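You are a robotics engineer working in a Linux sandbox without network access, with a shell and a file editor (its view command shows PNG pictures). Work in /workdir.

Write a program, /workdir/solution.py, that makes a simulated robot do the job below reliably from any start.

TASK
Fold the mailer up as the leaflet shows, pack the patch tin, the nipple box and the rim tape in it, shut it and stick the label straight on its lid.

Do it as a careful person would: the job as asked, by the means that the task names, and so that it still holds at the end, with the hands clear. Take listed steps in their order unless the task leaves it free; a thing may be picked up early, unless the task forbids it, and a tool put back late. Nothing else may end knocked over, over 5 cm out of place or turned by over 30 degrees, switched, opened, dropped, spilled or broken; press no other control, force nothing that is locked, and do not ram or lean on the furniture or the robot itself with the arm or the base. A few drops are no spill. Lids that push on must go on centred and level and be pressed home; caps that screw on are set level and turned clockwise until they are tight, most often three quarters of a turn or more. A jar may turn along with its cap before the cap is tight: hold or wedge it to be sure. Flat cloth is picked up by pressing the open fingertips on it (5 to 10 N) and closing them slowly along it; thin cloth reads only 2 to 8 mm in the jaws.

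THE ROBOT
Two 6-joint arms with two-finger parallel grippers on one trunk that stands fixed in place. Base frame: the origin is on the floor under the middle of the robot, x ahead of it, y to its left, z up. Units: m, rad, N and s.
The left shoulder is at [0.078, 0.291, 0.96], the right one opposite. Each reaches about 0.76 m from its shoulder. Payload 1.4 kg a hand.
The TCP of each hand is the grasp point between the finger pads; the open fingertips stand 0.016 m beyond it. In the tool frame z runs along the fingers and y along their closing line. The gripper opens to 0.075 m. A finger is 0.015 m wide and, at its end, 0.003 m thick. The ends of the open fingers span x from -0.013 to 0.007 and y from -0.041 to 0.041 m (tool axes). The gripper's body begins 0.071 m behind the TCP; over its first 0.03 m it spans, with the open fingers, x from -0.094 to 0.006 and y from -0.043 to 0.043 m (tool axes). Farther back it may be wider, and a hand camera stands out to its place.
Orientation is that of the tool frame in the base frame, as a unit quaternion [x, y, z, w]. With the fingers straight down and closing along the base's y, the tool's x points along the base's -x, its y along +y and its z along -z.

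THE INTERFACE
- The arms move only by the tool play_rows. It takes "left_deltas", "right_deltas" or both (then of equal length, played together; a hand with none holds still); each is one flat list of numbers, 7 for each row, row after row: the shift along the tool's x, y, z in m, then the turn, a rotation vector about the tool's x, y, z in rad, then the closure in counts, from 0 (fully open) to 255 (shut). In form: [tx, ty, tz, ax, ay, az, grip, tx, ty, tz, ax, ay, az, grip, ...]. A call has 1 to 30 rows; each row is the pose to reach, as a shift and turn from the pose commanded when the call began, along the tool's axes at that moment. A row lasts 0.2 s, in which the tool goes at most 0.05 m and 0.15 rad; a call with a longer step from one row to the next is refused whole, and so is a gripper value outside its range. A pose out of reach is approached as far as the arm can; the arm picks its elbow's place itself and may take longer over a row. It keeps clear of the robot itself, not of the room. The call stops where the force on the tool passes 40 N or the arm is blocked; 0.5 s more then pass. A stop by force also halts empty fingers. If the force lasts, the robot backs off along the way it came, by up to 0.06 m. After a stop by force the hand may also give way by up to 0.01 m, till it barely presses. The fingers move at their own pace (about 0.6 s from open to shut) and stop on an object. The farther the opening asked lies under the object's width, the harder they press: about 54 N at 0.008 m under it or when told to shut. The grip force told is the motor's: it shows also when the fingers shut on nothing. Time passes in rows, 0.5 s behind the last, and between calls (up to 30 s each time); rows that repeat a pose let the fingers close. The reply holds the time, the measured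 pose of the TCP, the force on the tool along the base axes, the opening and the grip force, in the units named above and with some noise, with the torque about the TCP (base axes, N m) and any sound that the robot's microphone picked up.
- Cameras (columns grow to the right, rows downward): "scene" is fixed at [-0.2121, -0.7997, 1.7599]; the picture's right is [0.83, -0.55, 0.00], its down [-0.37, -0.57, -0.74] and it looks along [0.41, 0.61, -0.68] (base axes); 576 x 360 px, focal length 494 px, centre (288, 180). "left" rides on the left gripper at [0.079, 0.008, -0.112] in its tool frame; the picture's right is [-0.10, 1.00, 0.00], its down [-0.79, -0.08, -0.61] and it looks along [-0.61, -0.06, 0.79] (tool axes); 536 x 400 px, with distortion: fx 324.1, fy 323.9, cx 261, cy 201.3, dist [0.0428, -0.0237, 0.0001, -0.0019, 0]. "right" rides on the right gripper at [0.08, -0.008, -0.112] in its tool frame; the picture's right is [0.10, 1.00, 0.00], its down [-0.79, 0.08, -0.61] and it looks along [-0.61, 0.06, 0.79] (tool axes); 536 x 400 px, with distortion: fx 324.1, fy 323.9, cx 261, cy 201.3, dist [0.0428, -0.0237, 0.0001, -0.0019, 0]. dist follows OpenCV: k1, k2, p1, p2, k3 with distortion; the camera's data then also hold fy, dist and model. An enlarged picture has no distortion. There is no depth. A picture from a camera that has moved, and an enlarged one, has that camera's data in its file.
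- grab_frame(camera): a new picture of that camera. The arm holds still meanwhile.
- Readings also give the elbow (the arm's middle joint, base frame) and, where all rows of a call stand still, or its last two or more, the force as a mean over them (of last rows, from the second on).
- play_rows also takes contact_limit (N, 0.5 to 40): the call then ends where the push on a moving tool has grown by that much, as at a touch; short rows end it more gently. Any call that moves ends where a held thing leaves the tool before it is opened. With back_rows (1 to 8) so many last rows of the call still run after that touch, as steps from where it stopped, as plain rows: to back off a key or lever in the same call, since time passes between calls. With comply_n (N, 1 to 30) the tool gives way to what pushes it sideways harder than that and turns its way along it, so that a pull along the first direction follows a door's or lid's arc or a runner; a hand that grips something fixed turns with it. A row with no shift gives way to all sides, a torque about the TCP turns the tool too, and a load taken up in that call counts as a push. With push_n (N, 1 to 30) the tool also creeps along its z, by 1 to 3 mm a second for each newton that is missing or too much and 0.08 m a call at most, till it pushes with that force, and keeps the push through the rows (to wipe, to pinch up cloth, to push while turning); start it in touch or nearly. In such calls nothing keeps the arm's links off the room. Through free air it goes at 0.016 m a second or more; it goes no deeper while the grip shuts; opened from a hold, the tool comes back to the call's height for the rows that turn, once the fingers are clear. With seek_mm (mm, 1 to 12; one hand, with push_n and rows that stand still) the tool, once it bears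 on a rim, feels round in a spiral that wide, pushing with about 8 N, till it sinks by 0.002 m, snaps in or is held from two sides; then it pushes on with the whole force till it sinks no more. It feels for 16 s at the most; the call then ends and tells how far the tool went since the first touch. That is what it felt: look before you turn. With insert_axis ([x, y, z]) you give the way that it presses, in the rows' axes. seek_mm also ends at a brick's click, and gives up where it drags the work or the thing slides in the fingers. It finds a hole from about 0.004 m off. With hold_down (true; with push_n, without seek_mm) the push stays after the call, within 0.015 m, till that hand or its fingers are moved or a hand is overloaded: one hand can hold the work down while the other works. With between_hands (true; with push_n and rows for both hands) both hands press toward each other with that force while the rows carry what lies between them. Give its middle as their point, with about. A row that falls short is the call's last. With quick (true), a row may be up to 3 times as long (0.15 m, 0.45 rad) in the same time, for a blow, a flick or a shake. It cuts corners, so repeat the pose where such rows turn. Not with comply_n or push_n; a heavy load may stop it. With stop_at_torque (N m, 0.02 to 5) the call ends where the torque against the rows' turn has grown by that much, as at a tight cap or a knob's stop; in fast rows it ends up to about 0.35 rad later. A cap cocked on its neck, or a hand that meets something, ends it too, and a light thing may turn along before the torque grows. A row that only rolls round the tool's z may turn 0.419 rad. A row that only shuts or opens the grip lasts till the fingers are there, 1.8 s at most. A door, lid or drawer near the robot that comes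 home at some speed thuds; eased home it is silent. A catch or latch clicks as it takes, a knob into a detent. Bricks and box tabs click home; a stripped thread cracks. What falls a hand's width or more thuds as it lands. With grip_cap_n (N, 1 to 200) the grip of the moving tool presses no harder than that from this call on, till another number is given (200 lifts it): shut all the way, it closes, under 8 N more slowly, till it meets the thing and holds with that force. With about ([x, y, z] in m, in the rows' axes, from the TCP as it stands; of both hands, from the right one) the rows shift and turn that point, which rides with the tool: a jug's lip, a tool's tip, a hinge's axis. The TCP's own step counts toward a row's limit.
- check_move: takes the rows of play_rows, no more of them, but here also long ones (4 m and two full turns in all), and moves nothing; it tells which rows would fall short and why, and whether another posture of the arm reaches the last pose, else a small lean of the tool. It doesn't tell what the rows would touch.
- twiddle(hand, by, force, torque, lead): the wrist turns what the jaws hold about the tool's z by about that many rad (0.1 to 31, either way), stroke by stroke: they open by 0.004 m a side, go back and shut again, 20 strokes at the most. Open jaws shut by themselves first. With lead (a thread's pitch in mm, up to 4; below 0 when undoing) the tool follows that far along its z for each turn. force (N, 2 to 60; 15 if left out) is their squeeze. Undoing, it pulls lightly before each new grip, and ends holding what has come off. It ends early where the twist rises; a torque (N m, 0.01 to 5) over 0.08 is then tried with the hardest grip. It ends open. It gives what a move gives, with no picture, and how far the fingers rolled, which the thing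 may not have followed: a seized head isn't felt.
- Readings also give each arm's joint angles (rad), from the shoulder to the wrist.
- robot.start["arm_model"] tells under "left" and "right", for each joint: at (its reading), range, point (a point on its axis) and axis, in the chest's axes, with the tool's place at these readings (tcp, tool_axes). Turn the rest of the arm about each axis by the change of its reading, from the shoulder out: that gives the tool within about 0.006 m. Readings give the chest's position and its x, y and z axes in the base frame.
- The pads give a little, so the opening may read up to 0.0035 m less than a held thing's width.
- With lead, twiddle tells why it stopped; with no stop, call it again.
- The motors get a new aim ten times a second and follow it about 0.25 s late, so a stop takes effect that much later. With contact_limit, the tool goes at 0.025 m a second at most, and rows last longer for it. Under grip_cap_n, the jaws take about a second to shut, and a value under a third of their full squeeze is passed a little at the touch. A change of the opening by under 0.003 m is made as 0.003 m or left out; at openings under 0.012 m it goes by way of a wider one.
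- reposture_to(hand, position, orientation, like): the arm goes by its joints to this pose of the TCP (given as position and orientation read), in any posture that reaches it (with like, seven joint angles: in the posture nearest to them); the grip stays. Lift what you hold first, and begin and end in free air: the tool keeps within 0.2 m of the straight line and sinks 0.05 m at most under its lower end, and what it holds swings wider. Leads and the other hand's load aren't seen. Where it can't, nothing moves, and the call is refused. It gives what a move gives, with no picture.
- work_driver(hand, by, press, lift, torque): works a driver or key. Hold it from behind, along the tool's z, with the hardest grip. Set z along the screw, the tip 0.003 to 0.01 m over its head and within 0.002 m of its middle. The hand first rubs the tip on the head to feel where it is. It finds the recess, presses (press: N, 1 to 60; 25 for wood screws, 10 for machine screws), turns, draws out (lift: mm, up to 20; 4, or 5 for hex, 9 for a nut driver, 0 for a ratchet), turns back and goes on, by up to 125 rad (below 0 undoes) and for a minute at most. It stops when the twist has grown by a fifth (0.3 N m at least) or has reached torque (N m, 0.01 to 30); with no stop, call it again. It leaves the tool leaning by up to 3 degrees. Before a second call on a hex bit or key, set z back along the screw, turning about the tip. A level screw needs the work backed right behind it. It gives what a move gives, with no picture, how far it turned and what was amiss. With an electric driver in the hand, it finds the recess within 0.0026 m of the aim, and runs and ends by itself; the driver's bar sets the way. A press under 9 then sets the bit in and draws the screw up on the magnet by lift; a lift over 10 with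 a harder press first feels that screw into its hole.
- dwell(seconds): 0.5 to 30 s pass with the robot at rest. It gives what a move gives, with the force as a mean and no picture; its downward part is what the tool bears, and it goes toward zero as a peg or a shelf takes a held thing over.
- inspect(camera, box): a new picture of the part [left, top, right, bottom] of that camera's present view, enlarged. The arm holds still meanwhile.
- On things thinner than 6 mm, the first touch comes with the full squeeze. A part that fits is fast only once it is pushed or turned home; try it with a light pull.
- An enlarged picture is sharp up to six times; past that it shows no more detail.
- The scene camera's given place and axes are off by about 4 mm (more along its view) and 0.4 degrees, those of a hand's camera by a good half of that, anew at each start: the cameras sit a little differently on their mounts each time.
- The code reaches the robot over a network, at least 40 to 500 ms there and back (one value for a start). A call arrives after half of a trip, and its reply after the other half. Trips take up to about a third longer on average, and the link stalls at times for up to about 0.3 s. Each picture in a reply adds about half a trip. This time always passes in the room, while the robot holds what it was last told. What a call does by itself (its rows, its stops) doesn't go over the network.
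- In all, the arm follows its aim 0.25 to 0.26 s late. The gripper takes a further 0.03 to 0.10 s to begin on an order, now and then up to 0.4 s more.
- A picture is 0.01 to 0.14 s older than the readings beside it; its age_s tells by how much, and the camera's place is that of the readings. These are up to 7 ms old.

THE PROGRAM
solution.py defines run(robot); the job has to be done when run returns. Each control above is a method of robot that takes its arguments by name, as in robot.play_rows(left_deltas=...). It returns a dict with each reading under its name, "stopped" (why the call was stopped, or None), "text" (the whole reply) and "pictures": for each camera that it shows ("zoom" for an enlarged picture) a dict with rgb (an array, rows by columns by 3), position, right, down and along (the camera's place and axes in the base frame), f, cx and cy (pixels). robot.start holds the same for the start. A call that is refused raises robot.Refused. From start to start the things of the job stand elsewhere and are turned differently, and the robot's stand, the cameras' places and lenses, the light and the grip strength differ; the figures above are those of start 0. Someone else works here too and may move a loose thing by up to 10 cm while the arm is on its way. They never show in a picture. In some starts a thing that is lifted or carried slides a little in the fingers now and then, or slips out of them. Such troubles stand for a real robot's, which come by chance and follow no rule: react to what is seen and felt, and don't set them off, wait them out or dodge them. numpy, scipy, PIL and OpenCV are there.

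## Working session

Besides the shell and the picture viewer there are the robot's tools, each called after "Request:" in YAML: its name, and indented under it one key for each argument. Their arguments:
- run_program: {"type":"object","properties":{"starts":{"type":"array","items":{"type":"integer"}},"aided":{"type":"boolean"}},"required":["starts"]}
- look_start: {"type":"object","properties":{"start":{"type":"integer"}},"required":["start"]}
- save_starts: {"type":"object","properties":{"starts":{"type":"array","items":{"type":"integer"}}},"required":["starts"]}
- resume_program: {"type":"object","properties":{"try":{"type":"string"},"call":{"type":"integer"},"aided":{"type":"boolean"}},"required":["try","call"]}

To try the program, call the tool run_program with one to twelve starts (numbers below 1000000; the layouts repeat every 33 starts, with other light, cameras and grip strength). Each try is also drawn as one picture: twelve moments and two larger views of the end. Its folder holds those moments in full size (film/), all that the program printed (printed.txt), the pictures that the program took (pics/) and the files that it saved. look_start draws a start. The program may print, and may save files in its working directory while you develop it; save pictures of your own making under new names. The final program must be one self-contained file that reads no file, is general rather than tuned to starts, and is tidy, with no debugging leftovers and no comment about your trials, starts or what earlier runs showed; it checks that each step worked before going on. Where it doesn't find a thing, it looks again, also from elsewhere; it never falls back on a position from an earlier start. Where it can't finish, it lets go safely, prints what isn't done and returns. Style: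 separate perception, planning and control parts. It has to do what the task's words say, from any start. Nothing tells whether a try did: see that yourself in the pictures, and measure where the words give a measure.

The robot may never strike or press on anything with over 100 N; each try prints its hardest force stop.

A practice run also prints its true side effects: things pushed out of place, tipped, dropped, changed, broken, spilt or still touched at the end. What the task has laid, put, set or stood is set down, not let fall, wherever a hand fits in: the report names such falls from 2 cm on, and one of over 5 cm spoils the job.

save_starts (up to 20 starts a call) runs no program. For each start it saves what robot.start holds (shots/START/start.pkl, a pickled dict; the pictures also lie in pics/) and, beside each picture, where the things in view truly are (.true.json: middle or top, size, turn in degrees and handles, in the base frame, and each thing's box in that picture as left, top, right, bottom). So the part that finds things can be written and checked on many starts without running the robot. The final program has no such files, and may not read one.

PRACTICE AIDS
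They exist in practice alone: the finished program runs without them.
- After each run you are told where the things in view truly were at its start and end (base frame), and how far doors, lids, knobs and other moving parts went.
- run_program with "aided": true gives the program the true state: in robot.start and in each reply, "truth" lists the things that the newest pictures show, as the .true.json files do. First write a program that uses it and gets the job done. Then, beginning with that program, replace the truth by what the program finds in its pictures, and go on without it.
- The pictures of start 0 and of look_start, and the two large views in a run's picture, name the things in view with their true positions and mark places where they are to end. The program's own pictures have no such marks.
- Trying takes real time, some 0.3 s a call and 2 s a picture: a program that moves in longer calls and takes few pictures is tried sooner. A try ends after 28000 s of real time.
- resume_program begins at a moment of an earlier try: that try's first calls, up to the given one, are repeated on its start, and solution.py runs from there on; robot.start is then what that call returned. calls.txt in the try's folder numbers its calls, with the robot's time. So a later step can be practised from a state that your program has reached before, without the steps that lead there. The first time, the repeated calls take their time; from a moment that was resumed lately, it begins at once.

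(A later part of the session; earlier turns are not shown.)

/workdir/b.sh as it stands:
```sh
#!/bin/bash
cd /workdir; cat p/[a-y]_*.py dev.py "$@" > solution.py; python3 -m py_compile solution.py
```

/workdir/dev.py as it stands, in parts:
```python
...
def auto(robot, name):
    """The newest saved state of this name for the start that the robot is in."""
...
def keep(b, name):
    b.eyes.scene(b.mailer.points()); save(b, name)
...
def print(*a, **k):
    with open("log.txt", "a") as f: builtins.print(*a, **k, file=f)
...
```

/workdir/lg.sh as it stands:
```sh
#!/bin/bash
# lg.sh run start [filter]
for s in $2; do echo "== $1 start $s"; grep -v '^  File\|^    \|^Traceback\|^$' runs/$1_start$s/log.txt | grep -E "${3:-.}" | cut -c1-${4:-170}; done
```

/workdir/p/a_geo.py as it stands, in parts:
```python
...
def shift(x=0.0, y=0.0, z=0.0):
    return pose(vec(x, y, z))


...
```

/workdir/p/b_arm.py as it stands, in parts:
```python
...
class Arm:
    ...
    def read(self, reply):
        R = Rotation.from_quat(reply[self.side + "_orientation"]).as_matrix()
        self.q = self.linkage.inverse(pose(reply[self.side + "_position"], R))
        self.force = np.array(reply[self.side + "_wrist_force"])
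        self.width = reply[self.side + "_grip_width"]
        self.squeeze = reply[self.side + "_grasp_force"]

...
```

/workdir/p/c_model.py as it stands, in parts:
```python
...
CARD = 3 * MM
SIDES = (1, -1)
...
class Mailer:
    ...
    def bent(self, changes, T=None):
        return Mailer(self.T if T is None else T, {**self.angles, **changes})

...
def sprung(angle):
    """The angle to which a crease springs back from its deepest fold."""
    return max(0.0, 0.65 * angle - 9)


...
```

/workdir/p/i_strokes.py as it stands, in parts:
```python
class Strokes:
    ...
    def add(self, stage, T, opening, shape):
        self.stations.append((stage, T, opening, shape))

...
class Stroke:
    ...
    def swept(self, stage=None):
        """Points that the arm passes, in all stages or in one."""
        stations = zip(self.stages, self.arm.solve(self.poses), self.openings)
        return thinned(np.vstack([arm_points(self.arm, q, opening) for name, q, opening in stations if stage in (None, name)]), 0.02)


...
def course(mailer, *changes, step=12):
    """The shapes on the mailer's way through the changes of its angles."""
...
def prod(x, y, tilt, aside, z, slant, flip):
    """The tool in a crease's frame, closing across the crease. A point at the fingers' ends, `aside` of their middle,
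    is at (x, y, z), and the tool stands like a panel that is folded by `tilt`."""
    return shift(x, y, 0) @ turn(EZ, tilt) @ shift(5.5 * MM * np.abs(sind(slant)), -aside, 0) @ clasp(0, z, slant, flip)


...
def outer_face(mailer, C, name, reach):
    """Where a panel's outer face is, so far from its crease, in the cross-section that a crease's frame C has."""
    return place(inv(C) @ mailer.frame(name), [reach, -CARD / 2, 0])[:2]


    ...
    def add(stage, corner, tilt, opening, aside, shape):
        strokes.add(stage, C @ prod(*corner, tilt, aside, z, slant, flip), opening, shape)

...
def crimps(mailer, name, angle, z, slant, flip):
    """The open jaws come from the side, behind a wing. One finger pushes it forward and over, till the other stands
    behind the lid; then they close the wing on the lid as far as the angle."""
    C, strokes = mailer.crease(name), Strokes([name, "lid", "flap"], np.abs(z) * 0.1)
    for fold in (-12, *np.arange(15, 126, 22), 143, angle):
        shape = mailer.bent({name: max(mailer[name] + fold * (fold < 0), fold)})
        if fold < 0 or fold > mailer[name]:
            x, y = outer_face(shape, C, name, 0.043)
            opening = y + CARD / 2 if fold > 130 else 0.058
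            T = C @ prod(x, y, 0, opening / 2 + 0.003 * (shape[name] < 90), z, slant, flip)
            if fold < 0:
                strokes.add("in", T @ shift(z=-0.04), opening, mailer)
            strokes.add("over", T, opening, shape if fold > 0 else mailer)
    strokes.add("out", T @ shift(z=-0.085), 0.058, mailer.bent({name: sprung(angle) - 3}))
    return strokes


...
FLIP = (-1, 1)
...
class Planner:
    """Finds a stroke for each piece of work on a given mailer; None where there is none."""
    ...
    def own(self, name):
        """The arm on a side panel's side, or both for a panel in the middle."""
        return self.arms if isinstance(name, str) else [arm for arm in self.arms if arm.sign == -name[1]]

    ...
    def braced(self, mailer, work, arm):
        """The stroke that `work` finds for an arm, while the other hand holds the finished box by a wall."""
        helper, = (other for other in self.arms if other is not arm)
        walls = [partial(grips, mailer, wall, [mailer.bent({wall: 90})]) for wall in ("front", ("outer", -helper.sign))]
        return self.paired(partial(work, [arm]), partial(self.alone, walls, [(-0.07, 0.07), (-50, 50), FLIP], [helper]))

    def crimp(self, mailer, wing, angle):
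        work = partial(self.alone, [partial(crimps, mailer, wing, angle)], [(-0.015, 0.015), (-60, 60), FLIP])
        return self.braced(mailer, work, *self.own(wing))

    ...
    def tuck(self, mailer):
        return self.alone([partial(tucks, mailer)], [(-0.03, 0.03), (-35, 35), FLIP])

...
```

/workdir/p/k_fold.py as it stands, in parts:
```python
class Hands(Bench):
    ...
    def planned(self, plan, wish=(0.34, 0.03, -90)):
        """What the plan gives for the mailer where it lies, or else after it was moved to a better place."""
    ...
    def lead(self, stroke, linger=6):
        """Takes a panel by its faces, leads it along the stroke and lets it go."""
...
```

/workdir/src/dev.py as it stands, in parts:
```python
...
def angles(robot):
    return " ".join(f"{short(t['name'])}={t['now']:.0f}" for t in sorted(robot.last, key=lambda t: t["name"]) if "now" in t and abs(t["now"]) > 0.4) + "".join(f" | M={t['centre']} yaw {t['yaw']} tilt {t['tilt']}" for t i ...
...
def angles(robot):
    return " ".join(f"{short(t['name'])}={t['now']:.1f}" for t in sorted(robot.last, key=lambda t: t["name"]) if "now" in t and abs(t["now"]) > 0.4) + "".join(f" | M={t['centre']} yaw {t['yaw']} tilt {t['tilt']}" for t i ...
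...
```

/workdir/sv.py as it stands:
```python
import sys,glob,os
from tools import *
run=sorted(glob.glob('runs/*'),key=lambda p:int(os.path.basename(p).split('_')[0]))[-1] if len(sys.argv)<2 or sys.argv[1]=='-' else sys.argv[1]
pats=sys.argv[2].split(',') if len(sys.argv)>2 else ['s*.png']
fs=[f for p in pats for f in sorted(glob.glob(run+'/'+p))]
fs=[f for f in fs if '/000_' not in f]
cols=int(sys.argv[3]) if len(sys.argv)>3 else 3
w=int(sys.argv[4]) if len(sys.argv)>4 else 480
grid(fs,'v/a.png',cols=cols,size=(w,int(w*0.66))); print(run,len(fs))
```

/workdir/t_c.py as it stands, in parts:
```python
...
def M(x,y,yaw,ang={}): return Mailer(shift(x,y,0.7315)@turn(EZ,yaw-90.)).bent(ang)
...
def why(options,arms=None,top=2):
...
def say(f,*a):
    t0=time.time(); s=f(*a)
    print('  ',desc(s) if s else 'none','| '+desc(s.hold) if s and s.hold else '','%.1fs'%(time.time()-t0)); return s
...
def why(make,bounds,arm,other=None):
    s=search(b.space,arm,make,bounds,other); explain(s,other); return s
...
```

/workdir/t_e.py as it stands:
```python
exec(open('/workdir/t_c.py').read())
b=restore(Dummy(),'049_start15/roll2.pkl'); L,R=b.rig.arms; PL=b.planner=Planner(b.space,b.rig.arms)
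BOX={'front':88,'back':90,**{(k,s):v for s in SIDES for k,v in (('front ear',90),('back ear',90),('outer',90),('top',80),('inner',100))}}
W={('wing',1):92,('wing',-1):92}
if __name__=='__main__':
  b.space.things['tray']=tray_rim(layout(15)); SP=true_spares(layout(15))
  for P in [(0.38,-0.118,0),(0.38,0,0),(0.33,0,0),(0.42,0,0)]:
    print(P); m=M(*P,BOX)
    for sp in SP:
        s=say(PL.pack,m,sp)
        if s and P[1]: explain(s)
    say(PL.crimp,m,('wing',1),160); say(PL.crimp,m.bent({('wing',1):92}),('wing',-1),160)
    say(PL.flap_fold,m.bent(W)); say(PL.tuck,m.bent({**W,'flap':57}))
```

```bash
cd /workdir && ./lg.sh 050 15 . 200 | cut -c1-200; python3 sv.py runs/050_start15 's*.png' 6 330
```

```text
== 050 start 15
from /workdir/runs/049_start15/roll2.pkl
transfer right None [146, 0.0, 41, -1, -8] room 10 
  [376] picked r tip [222.5 -29.2  11. ] aim-at [-0.5 -0.1  0.4] F [-0.4  0.1  0.6] w 51.1 sq 12
  [377] picked: true front=89 back=91 oR=90 tR=78 iR=101 tL=79 at 378.6,-118.9,1.0 
  [381] above r tip [ 24.9  21.1 108.5] aim-at [0.3 0.9 0.4] F [-0.6  0.3  0.2] w 51.1 sq 12
  [382] above: true front=89 back=91 oR=90 tR=78 iR=101 tL=79 iL=101 at 378.7,-118.9,0.9 
  [386] set r tip [26.2 24.9 12.3] aim-at [-0.2  1.5  0.4] F [ 1.6 -1.1  0.3] w 51.1 sq 12
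  [387] set: true front=89 back=91 feR=90 oR=90 tR=78 iR=101 beL=90 oL=90 iL=101 at 378.8,-119.0,0.9 
[393] t=801 s4: at 381.1,-116.8,0.6 front=87 back=91 feR=90 beR=90 oR=88 tR=79 iR=100 feL=90 beL=90 oL=89 tL=78 iL=100 0.67 
transfer right None [120, 0.003, 17, 1, -3] room 8 
  [398] picked r tip [296.5  -4.1   8.5] aim-at [ 0.1  0.2 -0. ] F [ 0.1  1.  -0.9] w 56.9 sq 12
  [399] picked: true feR=90 beR=90 oR=90 tR=78 iR=101 tL=79 at 378.9,-119.0,0.7 
  [402] above r tip [ 23.5 -24.8 103.5] aim-at [0.2 0.2 0.6] F [ 2.2 -3.3  0.2] w 56.9 sq 12
  [403] above: true front=89 back=91 feR=90 beR=90 oR=90 tR=78 iR=101 tL=79 at 378.8,-119.0,0.8 
  [404] TEXT the right forearm leant on something, up to 13 N
  [407] set r tip [ 23.6 -19.5   8.7] aim-at [ 0.7  0.3 -0.5] F [-0.6 -0.2  2.1] w 56.9 sq 12
  [408] set: true front=89 back=90 feR=90 beR=90 oR=90 tR=78 iR=101 feL=90 oL=90 iL=101 at 379.9,-118.4,0.4 
[414] t=839 s8: at 383.0,-115.9,-0.3 front=87 back=90 feR=90 beR=90 oR=89 tR=78 iR=97 feL=90 beL=90 oL=89 tL=77 iL=100 0.65 
transfer right None [13, -0.004, 29, 0.982, 12] room 11 
  [418] picked r tip [361.5  23.2   9.6] aim-at [0.6 0.3 0.2] F [ 0.6 -0.1  0.7] w 41.7 sq 12
  [419] picked: true beR=90 oR=90 beL=90 oL=90 tL=79 iL=101 at 381.0,-117.4,-0.6 
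  [423] above r tip [-39.4  -0.  107.9] aim-at [-0.4  1.1  0.4] F [ 1.5 -1.2 -0.3] w 41.7 sq 12
  [424] above: true front=89 back=90 tR=78 beL=90 oL=90 tL=79 iL=101 at 381.1,-117.4,-0.6 
  [426] set r tip [-39.3  -0.   11.7] aim-at [-0.6  1.1  0.4] F [-0.6 -0.6  0.6] w 41.7 sq 12
  [427] set: true front=89 back=90 feR=90 oR=90 iR=101 beL=90 oL=90 tL=79 iL=101 at 381.0,-117.4,-0.6 
[433] t=871 s12: at 383.2,-116.6,-0.6 front=92 back=91 feR=90 beR=90 oR=90 tR=78 iR=97 feL=90 beL=91 oL=89 tL=76 iL=100 0.69 
SAVED packed after call 434 t=871
lead left flap [0.372, -43, -0.181] room 16 at 383.2,-116.6,-0.6 front=89 back=90 lid=-20 flap=106 feR=90 beR=90 oR=90 tR=80 iR=100 feL=90 beL=90 wL=-1 oL=90 tL=80 iL=100
grip right oR [0.022, 21, 0.096] room 16 
  [443] TEXT the right forearm leant on something, up to 6 N
  [446] led l tip [-21.4  42.  180.8] aim-at [ -4.9   2.5 -10.5] F [ 3.  -1.   0.5] w 2.3 sq 29
  [447] led: true front=89 lid=-10 flap=101 feR=90 beR=90 oR=90 tR=79 iR=101 at 383.9,-118.9,-1.5 
[459] t=920 s14: at 386.8,-116.9,0.5 front=87 back=90 lid=-3 flap=54 feR=90 beR=90 oR=89 tR=76 iR=98 feL=89 beL=90 oL=89 tL=74 iL=102 0.68 WRONG flap=48 tL=79
SAVED flap after call 460 t=920
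crimp right wR [-0.0, -44, -0.45] room 16 
grip left oL [-0.002, -47, -0.639] room 15 
  [467] over r tip [122.6  99.  135.9] aim-at [-0.4  1.3  0.5] F [ 2.1  3.9 -0.8] w 58.1 sq 0
  [468] over: true front=89 back=90 feL=90 beL=90 oL=90 tL=79 iL=102 at 384.5,-117.3,0.5 
  [469] over r tip [122.   80.7 136.1] aim-at [ 0.4 -0.4  0.9] F [ 0.8  6.1 -0.7] w 57.7 sq 0
  [470] over: true front=89 back=90 wR=7 tR=79 feL=90 beL=90 oL=90 tL=79 iL=102 at 384.5,-117.3,0.4 
  [471] over r tip [117.2  69.2 135.6] aim-at [-1.5 -3.8  1.7] F [ 2.7  5.4 -0.9] w 57.7 sq 0
  [472] over: true front=89 back=91 wR=11 tR=79 feL=90 beL=90 oL=90 tL=79 iL=102 at 384.3,-117.0,0.3 
  [473] over r tip [107.2  59.8 134.7] aim-at [-3.3 -5.9  2.9] F [ 3.9  4.4 -0.3] w 57.7 sq 0
  [474] over: true front=89 back=91 wR=14 tR=79 feL=90 beL=90 oL=90 tL=79 iL=102 at 382.6,-116.5,-0.4 
  [475] over r tip [ 93.   56.9 135.4] aim-at [-4.4 -9.1  2.3] F [ 5.9  4.9 -0.5] w 57.7 sq 0
  [476] over: true front=90 lid=16 wR=14 tR=79 feL=90 beL=90 oL=90 tL=79 iL=102 at 380.9,-115.9,-1.2 
  [477] over r tip [ 78.   57.  136.2] aim-at [ -5.8 -12.2   1.6] F [ 7.3  8.3 -0.5] w 57.3 sq 0
  [478] over: true front=90 lid=17 wR=10 tR=79 feL=90 beL=90 oL=90 tL=79 iL=102 at 379.3,-114.0,-2.1 
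  [479] over r tip [ 60.8  58.9 136.7] aim-at [-3.7 -7.9  1. ] F [3.7 2.1 1.7] w 57.7 sq 0
  [480] over: true front=90 lid=17 wR=10 tR=79 feL=90 beL=90 oL=90 tL=79 iL=102 at 378.9,-114.0,-2.1 
  [481] over r tip [ 49.4  50.4 135.7] aim-at [-2.4 -5.1  2.1] F [1.1 2.4 0.9] w 28.1 sq 0
  [482] over: true front=90 lid=13 wR=11 tR=79 feL=90 beL=90 oL=90 tL=79 iL=102 at 378.8,-113.9,-2.0 
  [483] over r tip [ 41.4  53.3 136.1] aim-at [-0.9 -2.6  1.6] F [ 0.5 -1.9  1.8] w 17.2 sq 0
  [484] over: true front=90 lid=10 flap=47 wR=10 feL=90 beL=90 oL=90 tL=79 iL=102 at 378.7,-113.9,-2.1 
[495] t=978 s24: at 381.7,-116.8,-1.6 front=88 back=91 lid=3 flap=50 feR=90 beR=90 oR=89 tR=78 iR=99 feL=90 beL=88 oL=90 tL=76 iL=103 0.68 
crimp left wL [-0.0, 19, -1] room 21 
grip right oR [0.004, 50, 0.649] room 10 
  [504] over l tip [-119.8   93.6  139.7] aim-at [-0.4  1.4  0.2] F [-1.   0.6  2.1] w 58.1 sq 0
  [505] over: true front=90 back=91 lid=4 feR=90 beR=90 wR=2 oR=90 tR=79 iR=101 at 379.5,-115.5,-1.6 
  [506] over l tip [-120.2   76.1  136.9] aim-at [-0.1 -1.2  1.8] F [-1.   3.6 -1.2] w 57.7 sq 0
  [507] over: true front=90 back=91 feR=90 beR=90 wR=2 oR=90 tR=79 iR=101 wL=5 tL=79 at 379.5,-115.4,-1.7 
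  [508] over l tip [-115.4   65.3  135.8] aim-at [ 1.7 -5.4  1.9] F [-1.2  4.3  0.5] w 57.7 sq 0
  [509] over: true front=90 back=91 feR=90 beR=90 wR=2 oR=90 tR=79 iR=101 wL=11 tL=79 at 378.8,-115.2,-1.2 
  [510] over l tip [-104.9   56.9  135.4] aim-at [ 3.  -8.3  1.7] F [-2.9 -1.2 -0.2] w 57.7 sq 0
  [511] over: true front=90 back=91 feR=90 beR=90 wR=2 oR=90 tR=79 iR=101 wL=16 tL=79 at 377.5,-115.7,-0.4 
  [512] over l tip [-91.   55.9 136.8] aim-at [  4.3 -13.5  -0. ] F [-4.4  4.1  1. ] w 57.7 sq 0
  [513] over: true front=90 lid=17 feR=90 beR=90 wR=2 oR=90 tR=79 iR=101 wL=14 tL=79 at 376.2,-117.5,0.3 
  [514] over l tip [-74.   54.5 138.4] aim-at [  3.8 -15.1  -1.8] F [-3.8  4.1  1.8] w 57.7 sq 0
  [515] over: true front=90 back=91 lid=19 beR=90 wR=2 oR=90 tR=79 iR=101 wL=13 tL=80 at 374.8,-118.7,1.2 
  [516] over l tip [-57.8  56.3 138. ] aim-at [  2.7 -10.8  -1.1] F [-5.3  0.4  2. ] w 57.7 sq 0
  [517] over: true front=90 back=91 lid=19 beR=90 wR=2 oR=90 tR=79 iR=101 wL=15 tL=80 at 374.6,-118.8,1.0 
  [518] over l tip [-46.5  47.5 136.9] aim-at [ 1.5 -7.6 -0.3] F [ 0.3  5.9 -0.2] w 35.1 sq 0
  [519] over: true front=90 lid=18 flap=47 beR=90 wR=2 oR=90 tR=79 iR=101 wL=16 tL=81 at 374.2,-118.8,1.1 
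  [520] over l tip [-38.8  48.6 136.3] aim-at [ 0.2 -3.3  0.6] F [-2.   2.2  1. ] w 17.5 sq 0
  [521] over: true front=90 lid=16 flap=47 beR=90 wR=2 oR=90 tR=79 iR=101 wL=12 tL=81 at 374.4,-118.8,1.0 
[532] t=1031 s34: at 371.6,-113.0,7.1 front=87 back=91 lid=7 flap=50 feR=90 beR=90 oR=89 tR=76 iR=98 feL=91 beL=89 wL=5 oL=88 tL=76 iL=102 0.71 
SAVED wings after call 533 t=1031
tuck right lid [-0.0, 0.042, -0.582] room 12 
  [535] over r tip [ -0.8  49.1 203.6] aim-at [0.7 1.6 0.2] F [-0.1  1.5  1.3] w 74.9 sq 0
  [536] over: true back=91 lid=7 flap=48 beR=90 wR=2 tR=79 beL=90 wL=5 tL=82 iL=98 at 368.7,-114.1,7.4 
  [537] over r tip [ -0.4  24.3 186.8] aim-at [ 0.4 -0.2 -0.1] F [-0.7  4.   2.3] w 54.2 sq 0
  [538] over: true front=90 back=91 lid=14 flap=65 wR=2 tR=79 iR=100 wL=5 tL=82 iL=98 at 368.8,-114.3,7.4 
  [539] over r tip [ -0.3   6.2 170.6] aim-at [ 0.3  0.  -1.3] F [-0.7  3.1  2.1] w 49.1 sq 0
  [540] over: true front=90 back=91 lid=22 flap=77 wR=2 tR=79 iR=100 wL=5 tL=82 iL=98 at 368.8,-114.3,7.4 
  [541] over r tip [ -0.2  -8.4 148. ] aim-at [ 0.2  2.8 -1.2] F [1.2 1.2 5. ] w 45.2 sq 0
  [542] over: true front=90 back=91 lid=32 flap=93 tR=81 iR=99 tL=82 iL=97 at 368.8,-114.1,7.3 
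  [543] over r tip [ -0.4 -12.  131.8] aim-at [ 0.4  5.4 -1.8] F [0.3 1.  4.9] w 45.2 sq 1
  [544] over: true front=90 back=91 lid=36 flap=107 wR=-4 tR=82 iR=98 tL=83 iL=96 at 368.9,-114.0,7.5 
  [545] over r tip [ -0.3 -18.7 115.1] aim-at [ 0.2  3.2 -0.7] F [-0.8  1.7  4.5] w 45.2 sq 2
  [546] over: true front=90 back=91 lid=47 flap=113 wR=-8 tR=86 iR=94 wL=-5 tL=87 iL=92 at 368.9,-114.0,7.5 
  [547] over r tip [ -1.2 -22.7  96.1] aim-at [ 1.2 -1.8 -1.7] F [ 1.5 -2.5  2.8] w 46.4 sq 2
  [548] over: true front=90 back=91 lid=59 flap=116 wR=-12 tR=89 feL=90 wL=-11 tL=90 iL=90 at 370.8,-113.0,7.3 
  [549] shut r tip [ -2.2 -27.7  92.1] aim-at [  2.2 -11.   -6. ] F [-0.4  2.2  3.9] w 74.9 sq 0
  [550] shut: true front=90 lid=52 flap=103 feR=90 tR=89 iR=91 feL=90 wL=-6 tL=90 iL=90 at 370.2,-113.4,6.7 
  [551] shut r tip [ -5.3 -27.1  87.8] aim-at [  5.3 -18.6  -7.5] F [0.4 0.3 3.7] w 74.9 sq 0
  [552] shut: true front=90 back=91 lid=60 flap=94 feR=90 tR=91 feL=90 wL=-9 tL=92 iL=88 at 373.6,-109.7,6.0 
  [553] shut r tip [ -4.8 -34.9  77.8] aim-at [  4.7 -13.4  -3.6] F [-0.6  0.5  4.4] w 74.9 sq 0
  [554] shut: true front=90 lid=82 flap=66 feR=90 tR=92 iR=88 feL=90 wL=-23 tL=93 iL=87 at 373.4,-109.7,6.0 
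[559] t=1066 s45: at 364.7,-112.7,5.7 front=89 back=92 lid=43 flap=65 feR=90 beR=93 wR=-8 oR=95 tR=85 iR=105 feL=86 beL=89 wL=-9 oL=91 tL=86 iL=105 0.53 WRONG tR=92 tL=93 oR=90 iR=88
SAVED tucked after call 560 t=1066
runs/050_start15 45
```

View /workdir/v/a.png

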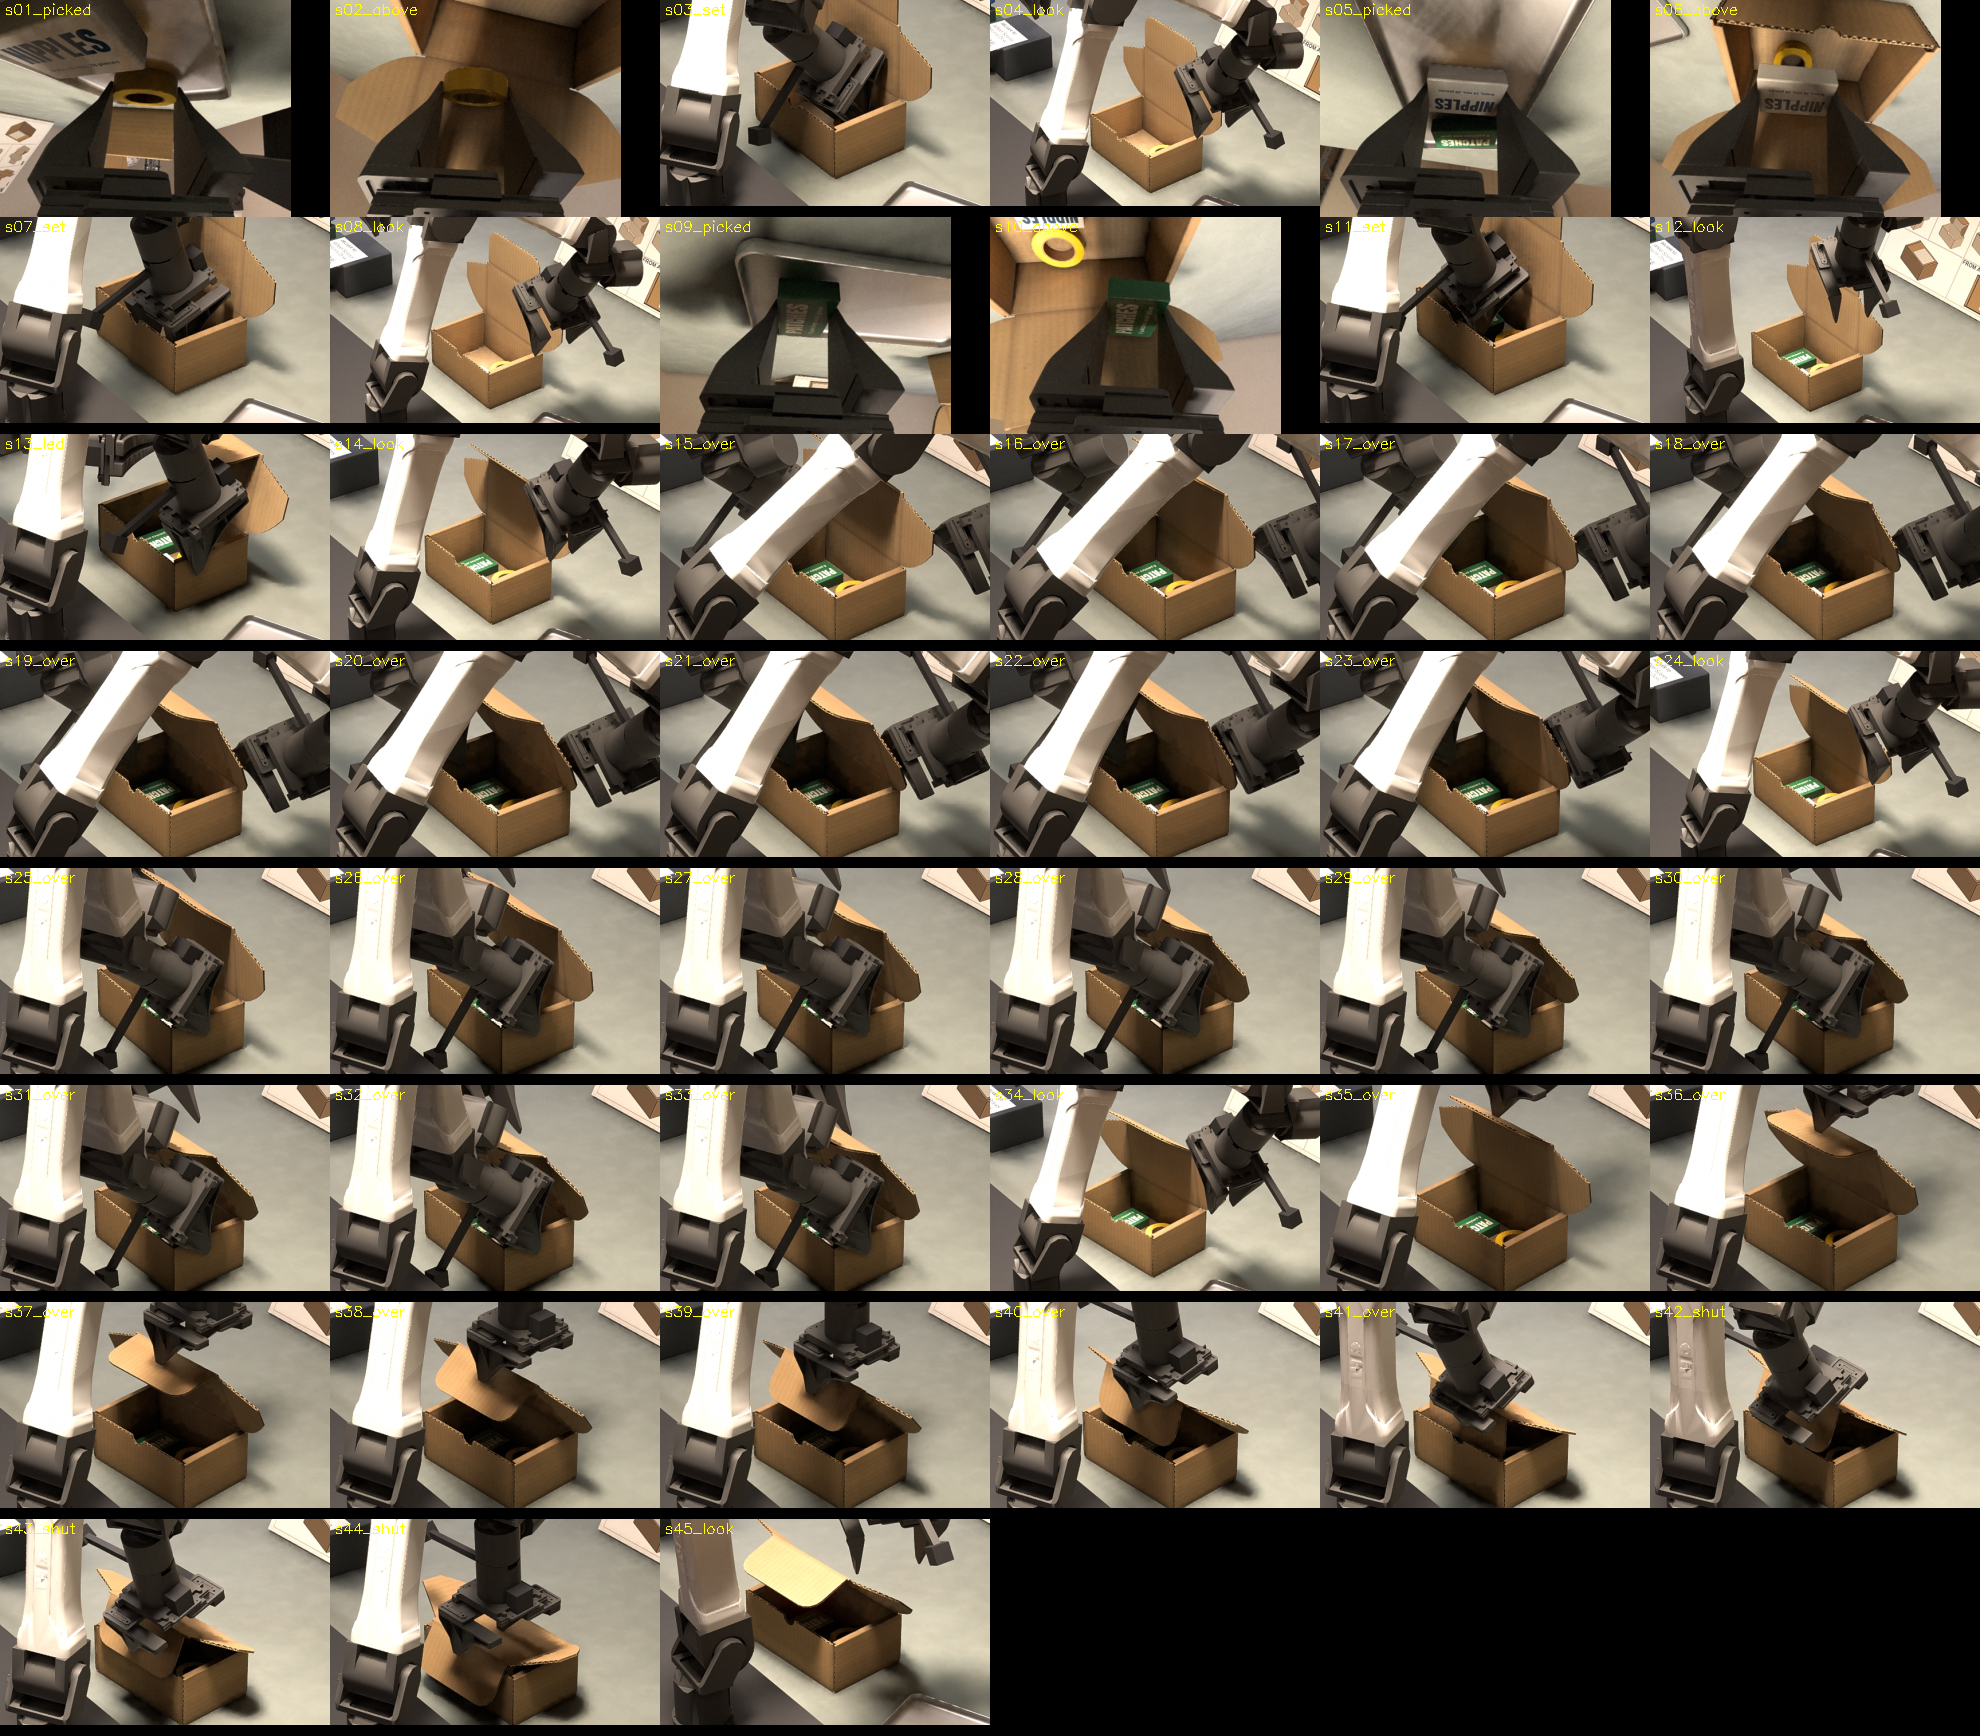

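```bash
cd /workdir && cat > t_f.py <<'EOF'
exec(open('/workdir/t_e.py').read().split("if __name__")[0])
for a in (L,R): a.load=None
def wing_lead(m,wing,top):
    shapes=course(m,{wing:top})
    make=partial(turnings,m,wing,0,shapes,course(shapes[-1],{wing:sprung(top)}))
    return PL.braced(m,partial(PL.alone,[make],[(0,1),(-100,100),FLIP]),*PL.own(wing))
for P in [(0.383,-0.117,0),(0.38,0,0),(0.34,0,0),(0.34,-0.06,0)]:
  for flap in (0,48):
    print(P,flap); m=M(*P,{**BOX,'flap':flap})
    say(wing_lead,m,('wing',1),105); say(wing_lead,m.bent({('wing',1):92}),('wing',-1),105)
EOF
python3 t_f.py
```

```text
(0.383, -0.117, 0) 0
   right wR [0.436, -45, 0.697] room 16 | left front [0.03, 50, 0.116] room 8 2.0s
   left wL [0.67, 43, -0.666] room 22 | right front [-0.031, -50, -0.517] room 7 2.3s
(0.383, -0.117, 0) 48
   none  0.9s
   none  1.9s
(0.38, 0, 0) 0
   right wR [0.468, -28, 0.048] room 33 | left front [0.034, 50, 0.754] room 5 2.0s
   left wL [0.67, 43, -0.666] room 22 | right front [-0.031, -50, -0.517] room 7 1.9s
(0.38, 0, 0) 48
   right wR [0.411, -18, 0.577] room 16 | left front [0.035, 50, 1] room 5 1.6s
   left wL [0.625, 20, -0.81] room 14 | right front [-0.035, -50, -0.79] room 4 1.6s
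(0.34, 0, 0) 0
   right wR [0.308, -25, 0.391] room 19 | left front [0.033, 47, 0.853] room 8 1.8s
   left wL [0.67, 43, -0.666] room 22 | right front [-0.031, -50, -0.285] room 7 1.7s
(0.34, 0, 0) 48
   right wR [0.37, -25, 0.219] room 8 | left front [0.032, 50, 0.719] room 6 1.5s
   left wL [0.637, 26, -0.407] room 8 | right front [-0.032, -50, -1] room 6 1.5s
(0.34, -0.06, 0) 0
   right wR [0.269, -26, 0.694] room 19 | left front [0.029, 49, 0.756] room 9 1.9s
   left wL [0.67, 43, -0.666] room 22 | right front [-0.031, -50, -0.52] room 7 1.8s
(0.34, -0.06, 0) 48
   right wR [0.407, -26, 0.1] room 8 | left front [0.032, 50, 0.307] room 6 1.4s
   left wL [0.67, 24, -0.386] room 8 | right front [-0.032, -50, -1] room 6 1.5s
```

```bash
cd /workdir && cat > t_f.py <<'EOF'
exec(open('/workdir/t_e.py').read().split("if __name__")[0])
for a in (L,R): a.load=None
def wing_lead(m,wing,top):
    shapes=course(m,{wing:top})
    make=partial(turnings,m,wing,0,shapes,course(shapes[-1],{wing:sprung(top)}))
    return PL.braced(m,partial(PL.alone,[make],[(0,1),(-100,100),FLIP]),*PL.own(wing))
for P in [(0.383,-0.117,0),(0.36,0,0)]:
    m=M(*P,BOX)
    for wing,mm,h in ((('wing',1),m,L),(('wing',-1),m.bent({('wing',1):92}),R)):
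        s=say(wing_lead,mm,wing,105)
        for wall in ('front',('outer',-h.sign)):
            why(partial(grips,mm,wall,[mm.bent({wall:90})]),[(-0.07,0.07),(-60,60),FLIP],h,s.swept())
EOF
python3 t_f.py
```

```text
   right wR [0.436, -45, 0.697] room 16 | left front [0.03, 50, 0.116] room 8 2.1s
    left front [0.03, 50, 0.262] room 8 cost 0.005 ['iL@there2 8', 'tL@there2 8', 'other@out3 8']
    left oL [-0.01, -60, -0.801] room -2 cost 0.006 ['other@over1 -2', 'front@over1 -2', 'own@in0 29']
   left wL [0.67, 43, -0.666] room 22 | right front [-0.031, -50, -0.517] room 7 2.6s
    right front [-0.029, -51, -0.849] room 7 cost 0.005 ['wR@out3 7', 'iR@there2 7', 'other@out3 7', 'tR@over1 8']
    right oR [0.003, 60, 0.11] room 1 cost 0.006 ['front@over1 1', 'other@in0 1', 'wR@in0 8']
   right wR [0.468, -28, 0.048] room 24 | left front [0.034, 50, 0.754] room 5 2.2s
    left front [0.031, 52, 0.853] room 5 cost 0.005 ['other@over1 5', 'iL@there2 6']
    left oL [-0.001, -24, -0.531] room -0 cost 0.002 ['other@over1 -0', 'lid@over1 -0', 'flap@in0 0']
   left wL [0.67, 43, -0.666] room 22 | right front [-0.031, -50, -0.33] room 7 1.9s
    right front [-0.029, -51, -0.992] room 7 cost 0.005 ['wR@out3 7', 'iR@there2 7', 'other@out3 7', 'tR@over1 8']
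    right oR [0.004, 60, 0.159] room 1 cost 0.006 ['front@over1 1', 'other@in0 1', 'wR@in0 8']
```

```bash
cd /workdir && python3 - <<'EOF'
def sub(path, old, new, count=1):
    s=open(path).read(); assert old in s, (path, old[:60]); open(path,'w').write(s.replace(old,new,count))
sub('p/i_strokes.py','''    for fold in (-12, *np.arange(15, 126, 22), 143, angle):
        shape = mailer.bent({name: max(mailer[name] + fold * (fold < 0), fold)})
        if fold < 0 or fold > mailer[name]:
            x, y = outer_face(shape, C, name, 0.043)
            opening = y + CARD / 2 if fold > 130 else 0.058
            T = C @ prod(x, y, 0, opening / 2 + 0.003 * (shape[name] < 90), z, slant, flip)
            if fold < 0:
                strokes.add("in", T @ shift(z=-0.04), opening, mailer)
            strokes.add("over", T, opening, shape if fold > 0 else mailer)
''','''    for fold in [mailer[name] - 12] + [fold for fold in (60, 82, 104, 124, 143, angle) if fold > mailer[name]]:
        x, y = outer_face(mailer.bent({name: fold}), C, name, 0.043)
        opening = y + CARD / 2 + np.interp(fold, (40, 104, 130), (0.025, 0.007, 0))
        T = C @ prod(x, y, 0, opening / 2 + 0.003 * (fold < 90), z, slant, flip)
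        if not strokes.stations:
            strokes.add("in", T @ shift(z=-0.04), opening, mailer)
        strokes.add("over", T, opening, mailer.bent({name: max(fold, mailer[name])}))
''')
sub('p/i_strokes.py','''    def crimp(self, mailer, wing, angle):''','''    def wing_fold(self, mailer, wing):
        shapes = course(mailer, {wing: 96})
        make = partial(turnings, mailer, wing, 0, shapes, course(shapes[-1], {wing: 52}))
        return self.braced(mailer, partial(self.alone, [make], [(0, 1), (-100, 100), FLIP]), *self.own(wing))

    def crimp(self, mailer, wing, angle):''')
EOF
cat > t_f.py <<'EOF'
exec(open('/workdir/t_e.py').read().split("if __name__")[0])
for a in (L,R): a.load=None
for P in [(0.383,-0.117,0),(0.36,0,0),(0.40,-0.06,0),(0.40,0.08,0)]:
    m=M(*P,BOX); print(P)
    for wing in (('wing',1),('wing',-1)):
        say(PL.wing_fold,m,wing); say(PL.crimp,m.bent({wing:53}),wing,160); m=m.bent({wing:92})
    say(PL.flap_fold,m); say(PL.tuck,m.bent({'flap':50}))
EOF
python3 t_f.py
cat > x/k2.py <<'EOF'

@guarded
def run(robot):
    global VERBOSE
    b = auto(robot, "packed"); b.mailer.angles.update(BOX); wish = (0.385, -0.11, -90)
    for side in SIDES:
        wing = ("wing", side); VERBOSE = False
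        b.lead(b.planned(partial(Planner.wing_fold, wing=wing), wish), 1); b.mailer.angles.update(BOX)
        VERBOSE = True
        b.crimp(b.planned(partial(Planner.crimp, wing=wing, angle=160), wish)); b.mailer.angles.update(BOX)
    keep(b, "wings")
    b.lead(b.planned(Planner.flap_fold, wish), 3); b.mailer.angles.update(BOX); keep(b, "flap")
    b.tuck(b.planned(Planner.tuck, (0.38, 0, -90))); keep(b, "tucked")
EOF
./b.sh x/k2.py
```

```text
(0.383, -0.117, 0)
   right wR [0.448, -46, 0.991] room 21 | left front [0.03, 44, 0.865] room 14 2.1s
   right wR [0.0, -30, -0.348] room 20 | left front [0.053, 14, 0.713] room 16 4.1s
   left wL [0.67, 43, -0.666] room 28 | right front [-0.051, -30, -0.902] room 7 2.5s
   left wL [-0.0, 19, -0.552] room 17 | right front [-0.042, -8, -0.054] room 11 2.7s
   left flap [0.372, -43, -0.181] room 17 | right front [-0.032, -50, -0.844] room 6 2.2s
   right lid [-0.003, 11, -0.988] room 12  1.5s
(0.36, 0, 0)
   right wR [0.468, -28, 0.048] room 27 | left oL [-0.024, -22, -0.991] room 16 2.4s
   right wR [-0.0, -43, -0.26] room 16 | left front [0.054, 12, 0.244] room 17 3.6s
   left wL [0.67, 43, -0.666] room 28 | right front [-0.051, -32, -1] room 7 1.9s
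   left wL [0.0, 41, 0.483] room 18 | right front [0.028, -43, -0.588] room 16 3.3s
   none  3.4s
   right lid [0.004, 19, 0.628] room 11  1.3s
(0.4, -0.06, 0)
   right wR [0.468, -28, 0.048] room 19 | left oL [-0.026, -20, -0.17] room 15 1.9s
   right wR [0.0, -30, -0.348] room 26 | left front [0.053, 14, 0.713] room 16 3.2s
   left wL [0.67, 43, -0.666] room 28 | right front [-0.051, -30, -0.902] room 7 2.2s
   left wL [0.0, 19, -0.543] room 16 | right front [-0.044, -8, -0.243] room 11 2.5s
   none  3.4s
   right lid [0.005, 22, 0.34] room 11  1.3s
(0.4, 0.08, 0)
   right wR [0.468, -28, 0.048] room 37 | left oL [-0.019, -25, -0.421] room 15 2.3s
   right wR [0.0, -17, 0.223] room 19 | left oL [-0.024, -24, -0.475] room 17 2.5s
   left wL [0.67, 43, -0.666] room 28 | right front [-0.051, -30, -0.902] room 7 1.9s
   left wL [0.0, 33, 0.118] room 20 | right front [0.028, -44, -0.25] room 17 3.1s
   none  3.3s
   left lid [0.002, -19, 0.144] room 12  1.3s
```

Request:
resume_program:
  try: "050_start15"
  call: 434
  aided: true

```text
start 15: the program ran to its end; ended at 1135 s after 161 calls; force stops 0; side effects: none; picture: runs/051_start15/film.png
truly, at the start (base frame, m): mailer middle [0.409, -0.049, 0.731], turned -115.0 degrees; patch tin middle [0.408, -0.476, 0.742], turned -153.0 degrees; mailer inside top [0.413, -0.051, 0.733], turned -115.0 degrees; nipple box middle [0.379, -0.41, 0.742], turned -162.0 degrees; rim tape middle [0.354, -0.34, 0.742], turned -157.0 degrees; label middle [0.332, 0.328, 0.805], turned -93.0 degrees; blue nipple driver middle [0.412, 0.49, 0.796], turned -90.0 degrees; label feeder middle [0.369, 0.326, 0.767], turned -93.0 degrees; driver holder middle [0.41, 0.49, 0.753], turned -90.0 degrees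; mailer right inner wall middle [0.323, -0.234, 0.731], turned to 0.0 degrees (shut 90.0, open 0.0); spares tray middle [0.38, -0.407, 0.736], turned -157.0 degrees; mailer right wall top middle [0.339, -0.199, 0.731], turned to 0.0 degrees (shut 90.0, open 0.0); plug rack middle [0.285, 0.53, 0.741], turned -90.0 degrees; mailer right outer wall middle [0.356, -0.163, 0.731], turned to -0.0 degrees (shut 90.0, open 0.0); mailer right back ear middle [0.446, -0.188, 0.731], turned to 0.0 degrees (shut 90.0, open 0.0); mailer right front ear middle [0.28, -0.11, 0.731], turned to -0.0 degrees (shut 90.0, open 0.0)
truly, at the end (base frame, m): mailer middle [0.387, -0.116, 0.731], turned -92.0 degrees; patch tin middle [0.395, -0.072, 0.741], turned 176.0 degrees; nipple box middle [0.363, -0.136, 0.741], turned -92.0 degrees; label middle [0.332, 0.328, 0.805], turned -93.0 degrees; mailer right lid wing middle [0.381, -0.194, 0.821], turned to 88.9 degrees (shut 90.0, open 0.0); mailer right wall top middle [0.384, -0.201, 0.805], turned to 78.6 degrees (shut 90.0, open 0.0); mailer tuck flap middle [0.329, -0.114, 0.872], turned to 54.0 degrees (shut 90.0, open 0.0); mailer left lid wing middle [0.387, -0.039, 0.821], turned to 89.9 degrees (shut 90.0, open 0.0); mailer left wall top middle [0.39, -0.031, 0.805], turned to 78.7 degrees (shut 90.0, open 0.0); mailer right outer wall middle [0.384, -0.205, 0.768], turned to 89.7 degrees (shut 90.0, open 0.0); mailer right inner wall middle [0.384, -0.198, 0.77], turned to 100.7 degrees (shut 90.0, open 0.0); mailer lid middle [0.402, -0.117, 0.841], turned to 46.7 degrees (shut 90.0, open 0.0); label feeder middle [0.369, 0.326, 0.767], turned -93.0 degrees; mailer left outer wall middle [0.391, -0.028, 0.768], turned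 to 89.7 degrees (shut 90.0, open 0.0); mailer left inner wall middle [0.39, -0.035, 0.77], turned to 100.6 degrees (shut 90.0, open 0.0); spares tray middle [0.38, -0.407, 0.736], turned -157.0 degrees
truly, parts that move: mailer right inner wall turns from 90 (shut) to 0 (open) degrees: 0 at the start, 0 to 100.8 on the way, 100.7 at the end; mailer right wall top turns from 90 (shut) to 0 (open) degrees: 0 at the start, 0 to 78.6 on the way, 78.6 at the end; mailer right outer wall turns from 90 (shut) to 0 (open) degrees: -0 at the start, -0 to 89.7 on the way, 89.7 at the end; mailer right back ear turns from 90 (shut) to 0 (open) degrees: 0 at the start, 0 to 89.5 on the way, 89.5 at the end; mailer right front ear turns from 90 (shut) to 0 (open) degrees: -0 at the start, -0 to 89.5 on the way, 89.5 at the end; mailer right lid wing turns from 90 (shut) to 0 (open) degrees: 0.3 at the start, 0.2 to 153.7 on the way, 88.9 at the end; mailer left lid wing turns from 90 (shut) to 0 (open) degrees: -0.8 at the start, -0.8 to 155.6 on the way, 89.9 at the end; mailer tuck flap turns from 90 (shut) to 0 (open) degrees: 0 at the start, -0.2 to 105.6 on the way, 54 at the end
real 477 s, cpu 40 s
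```

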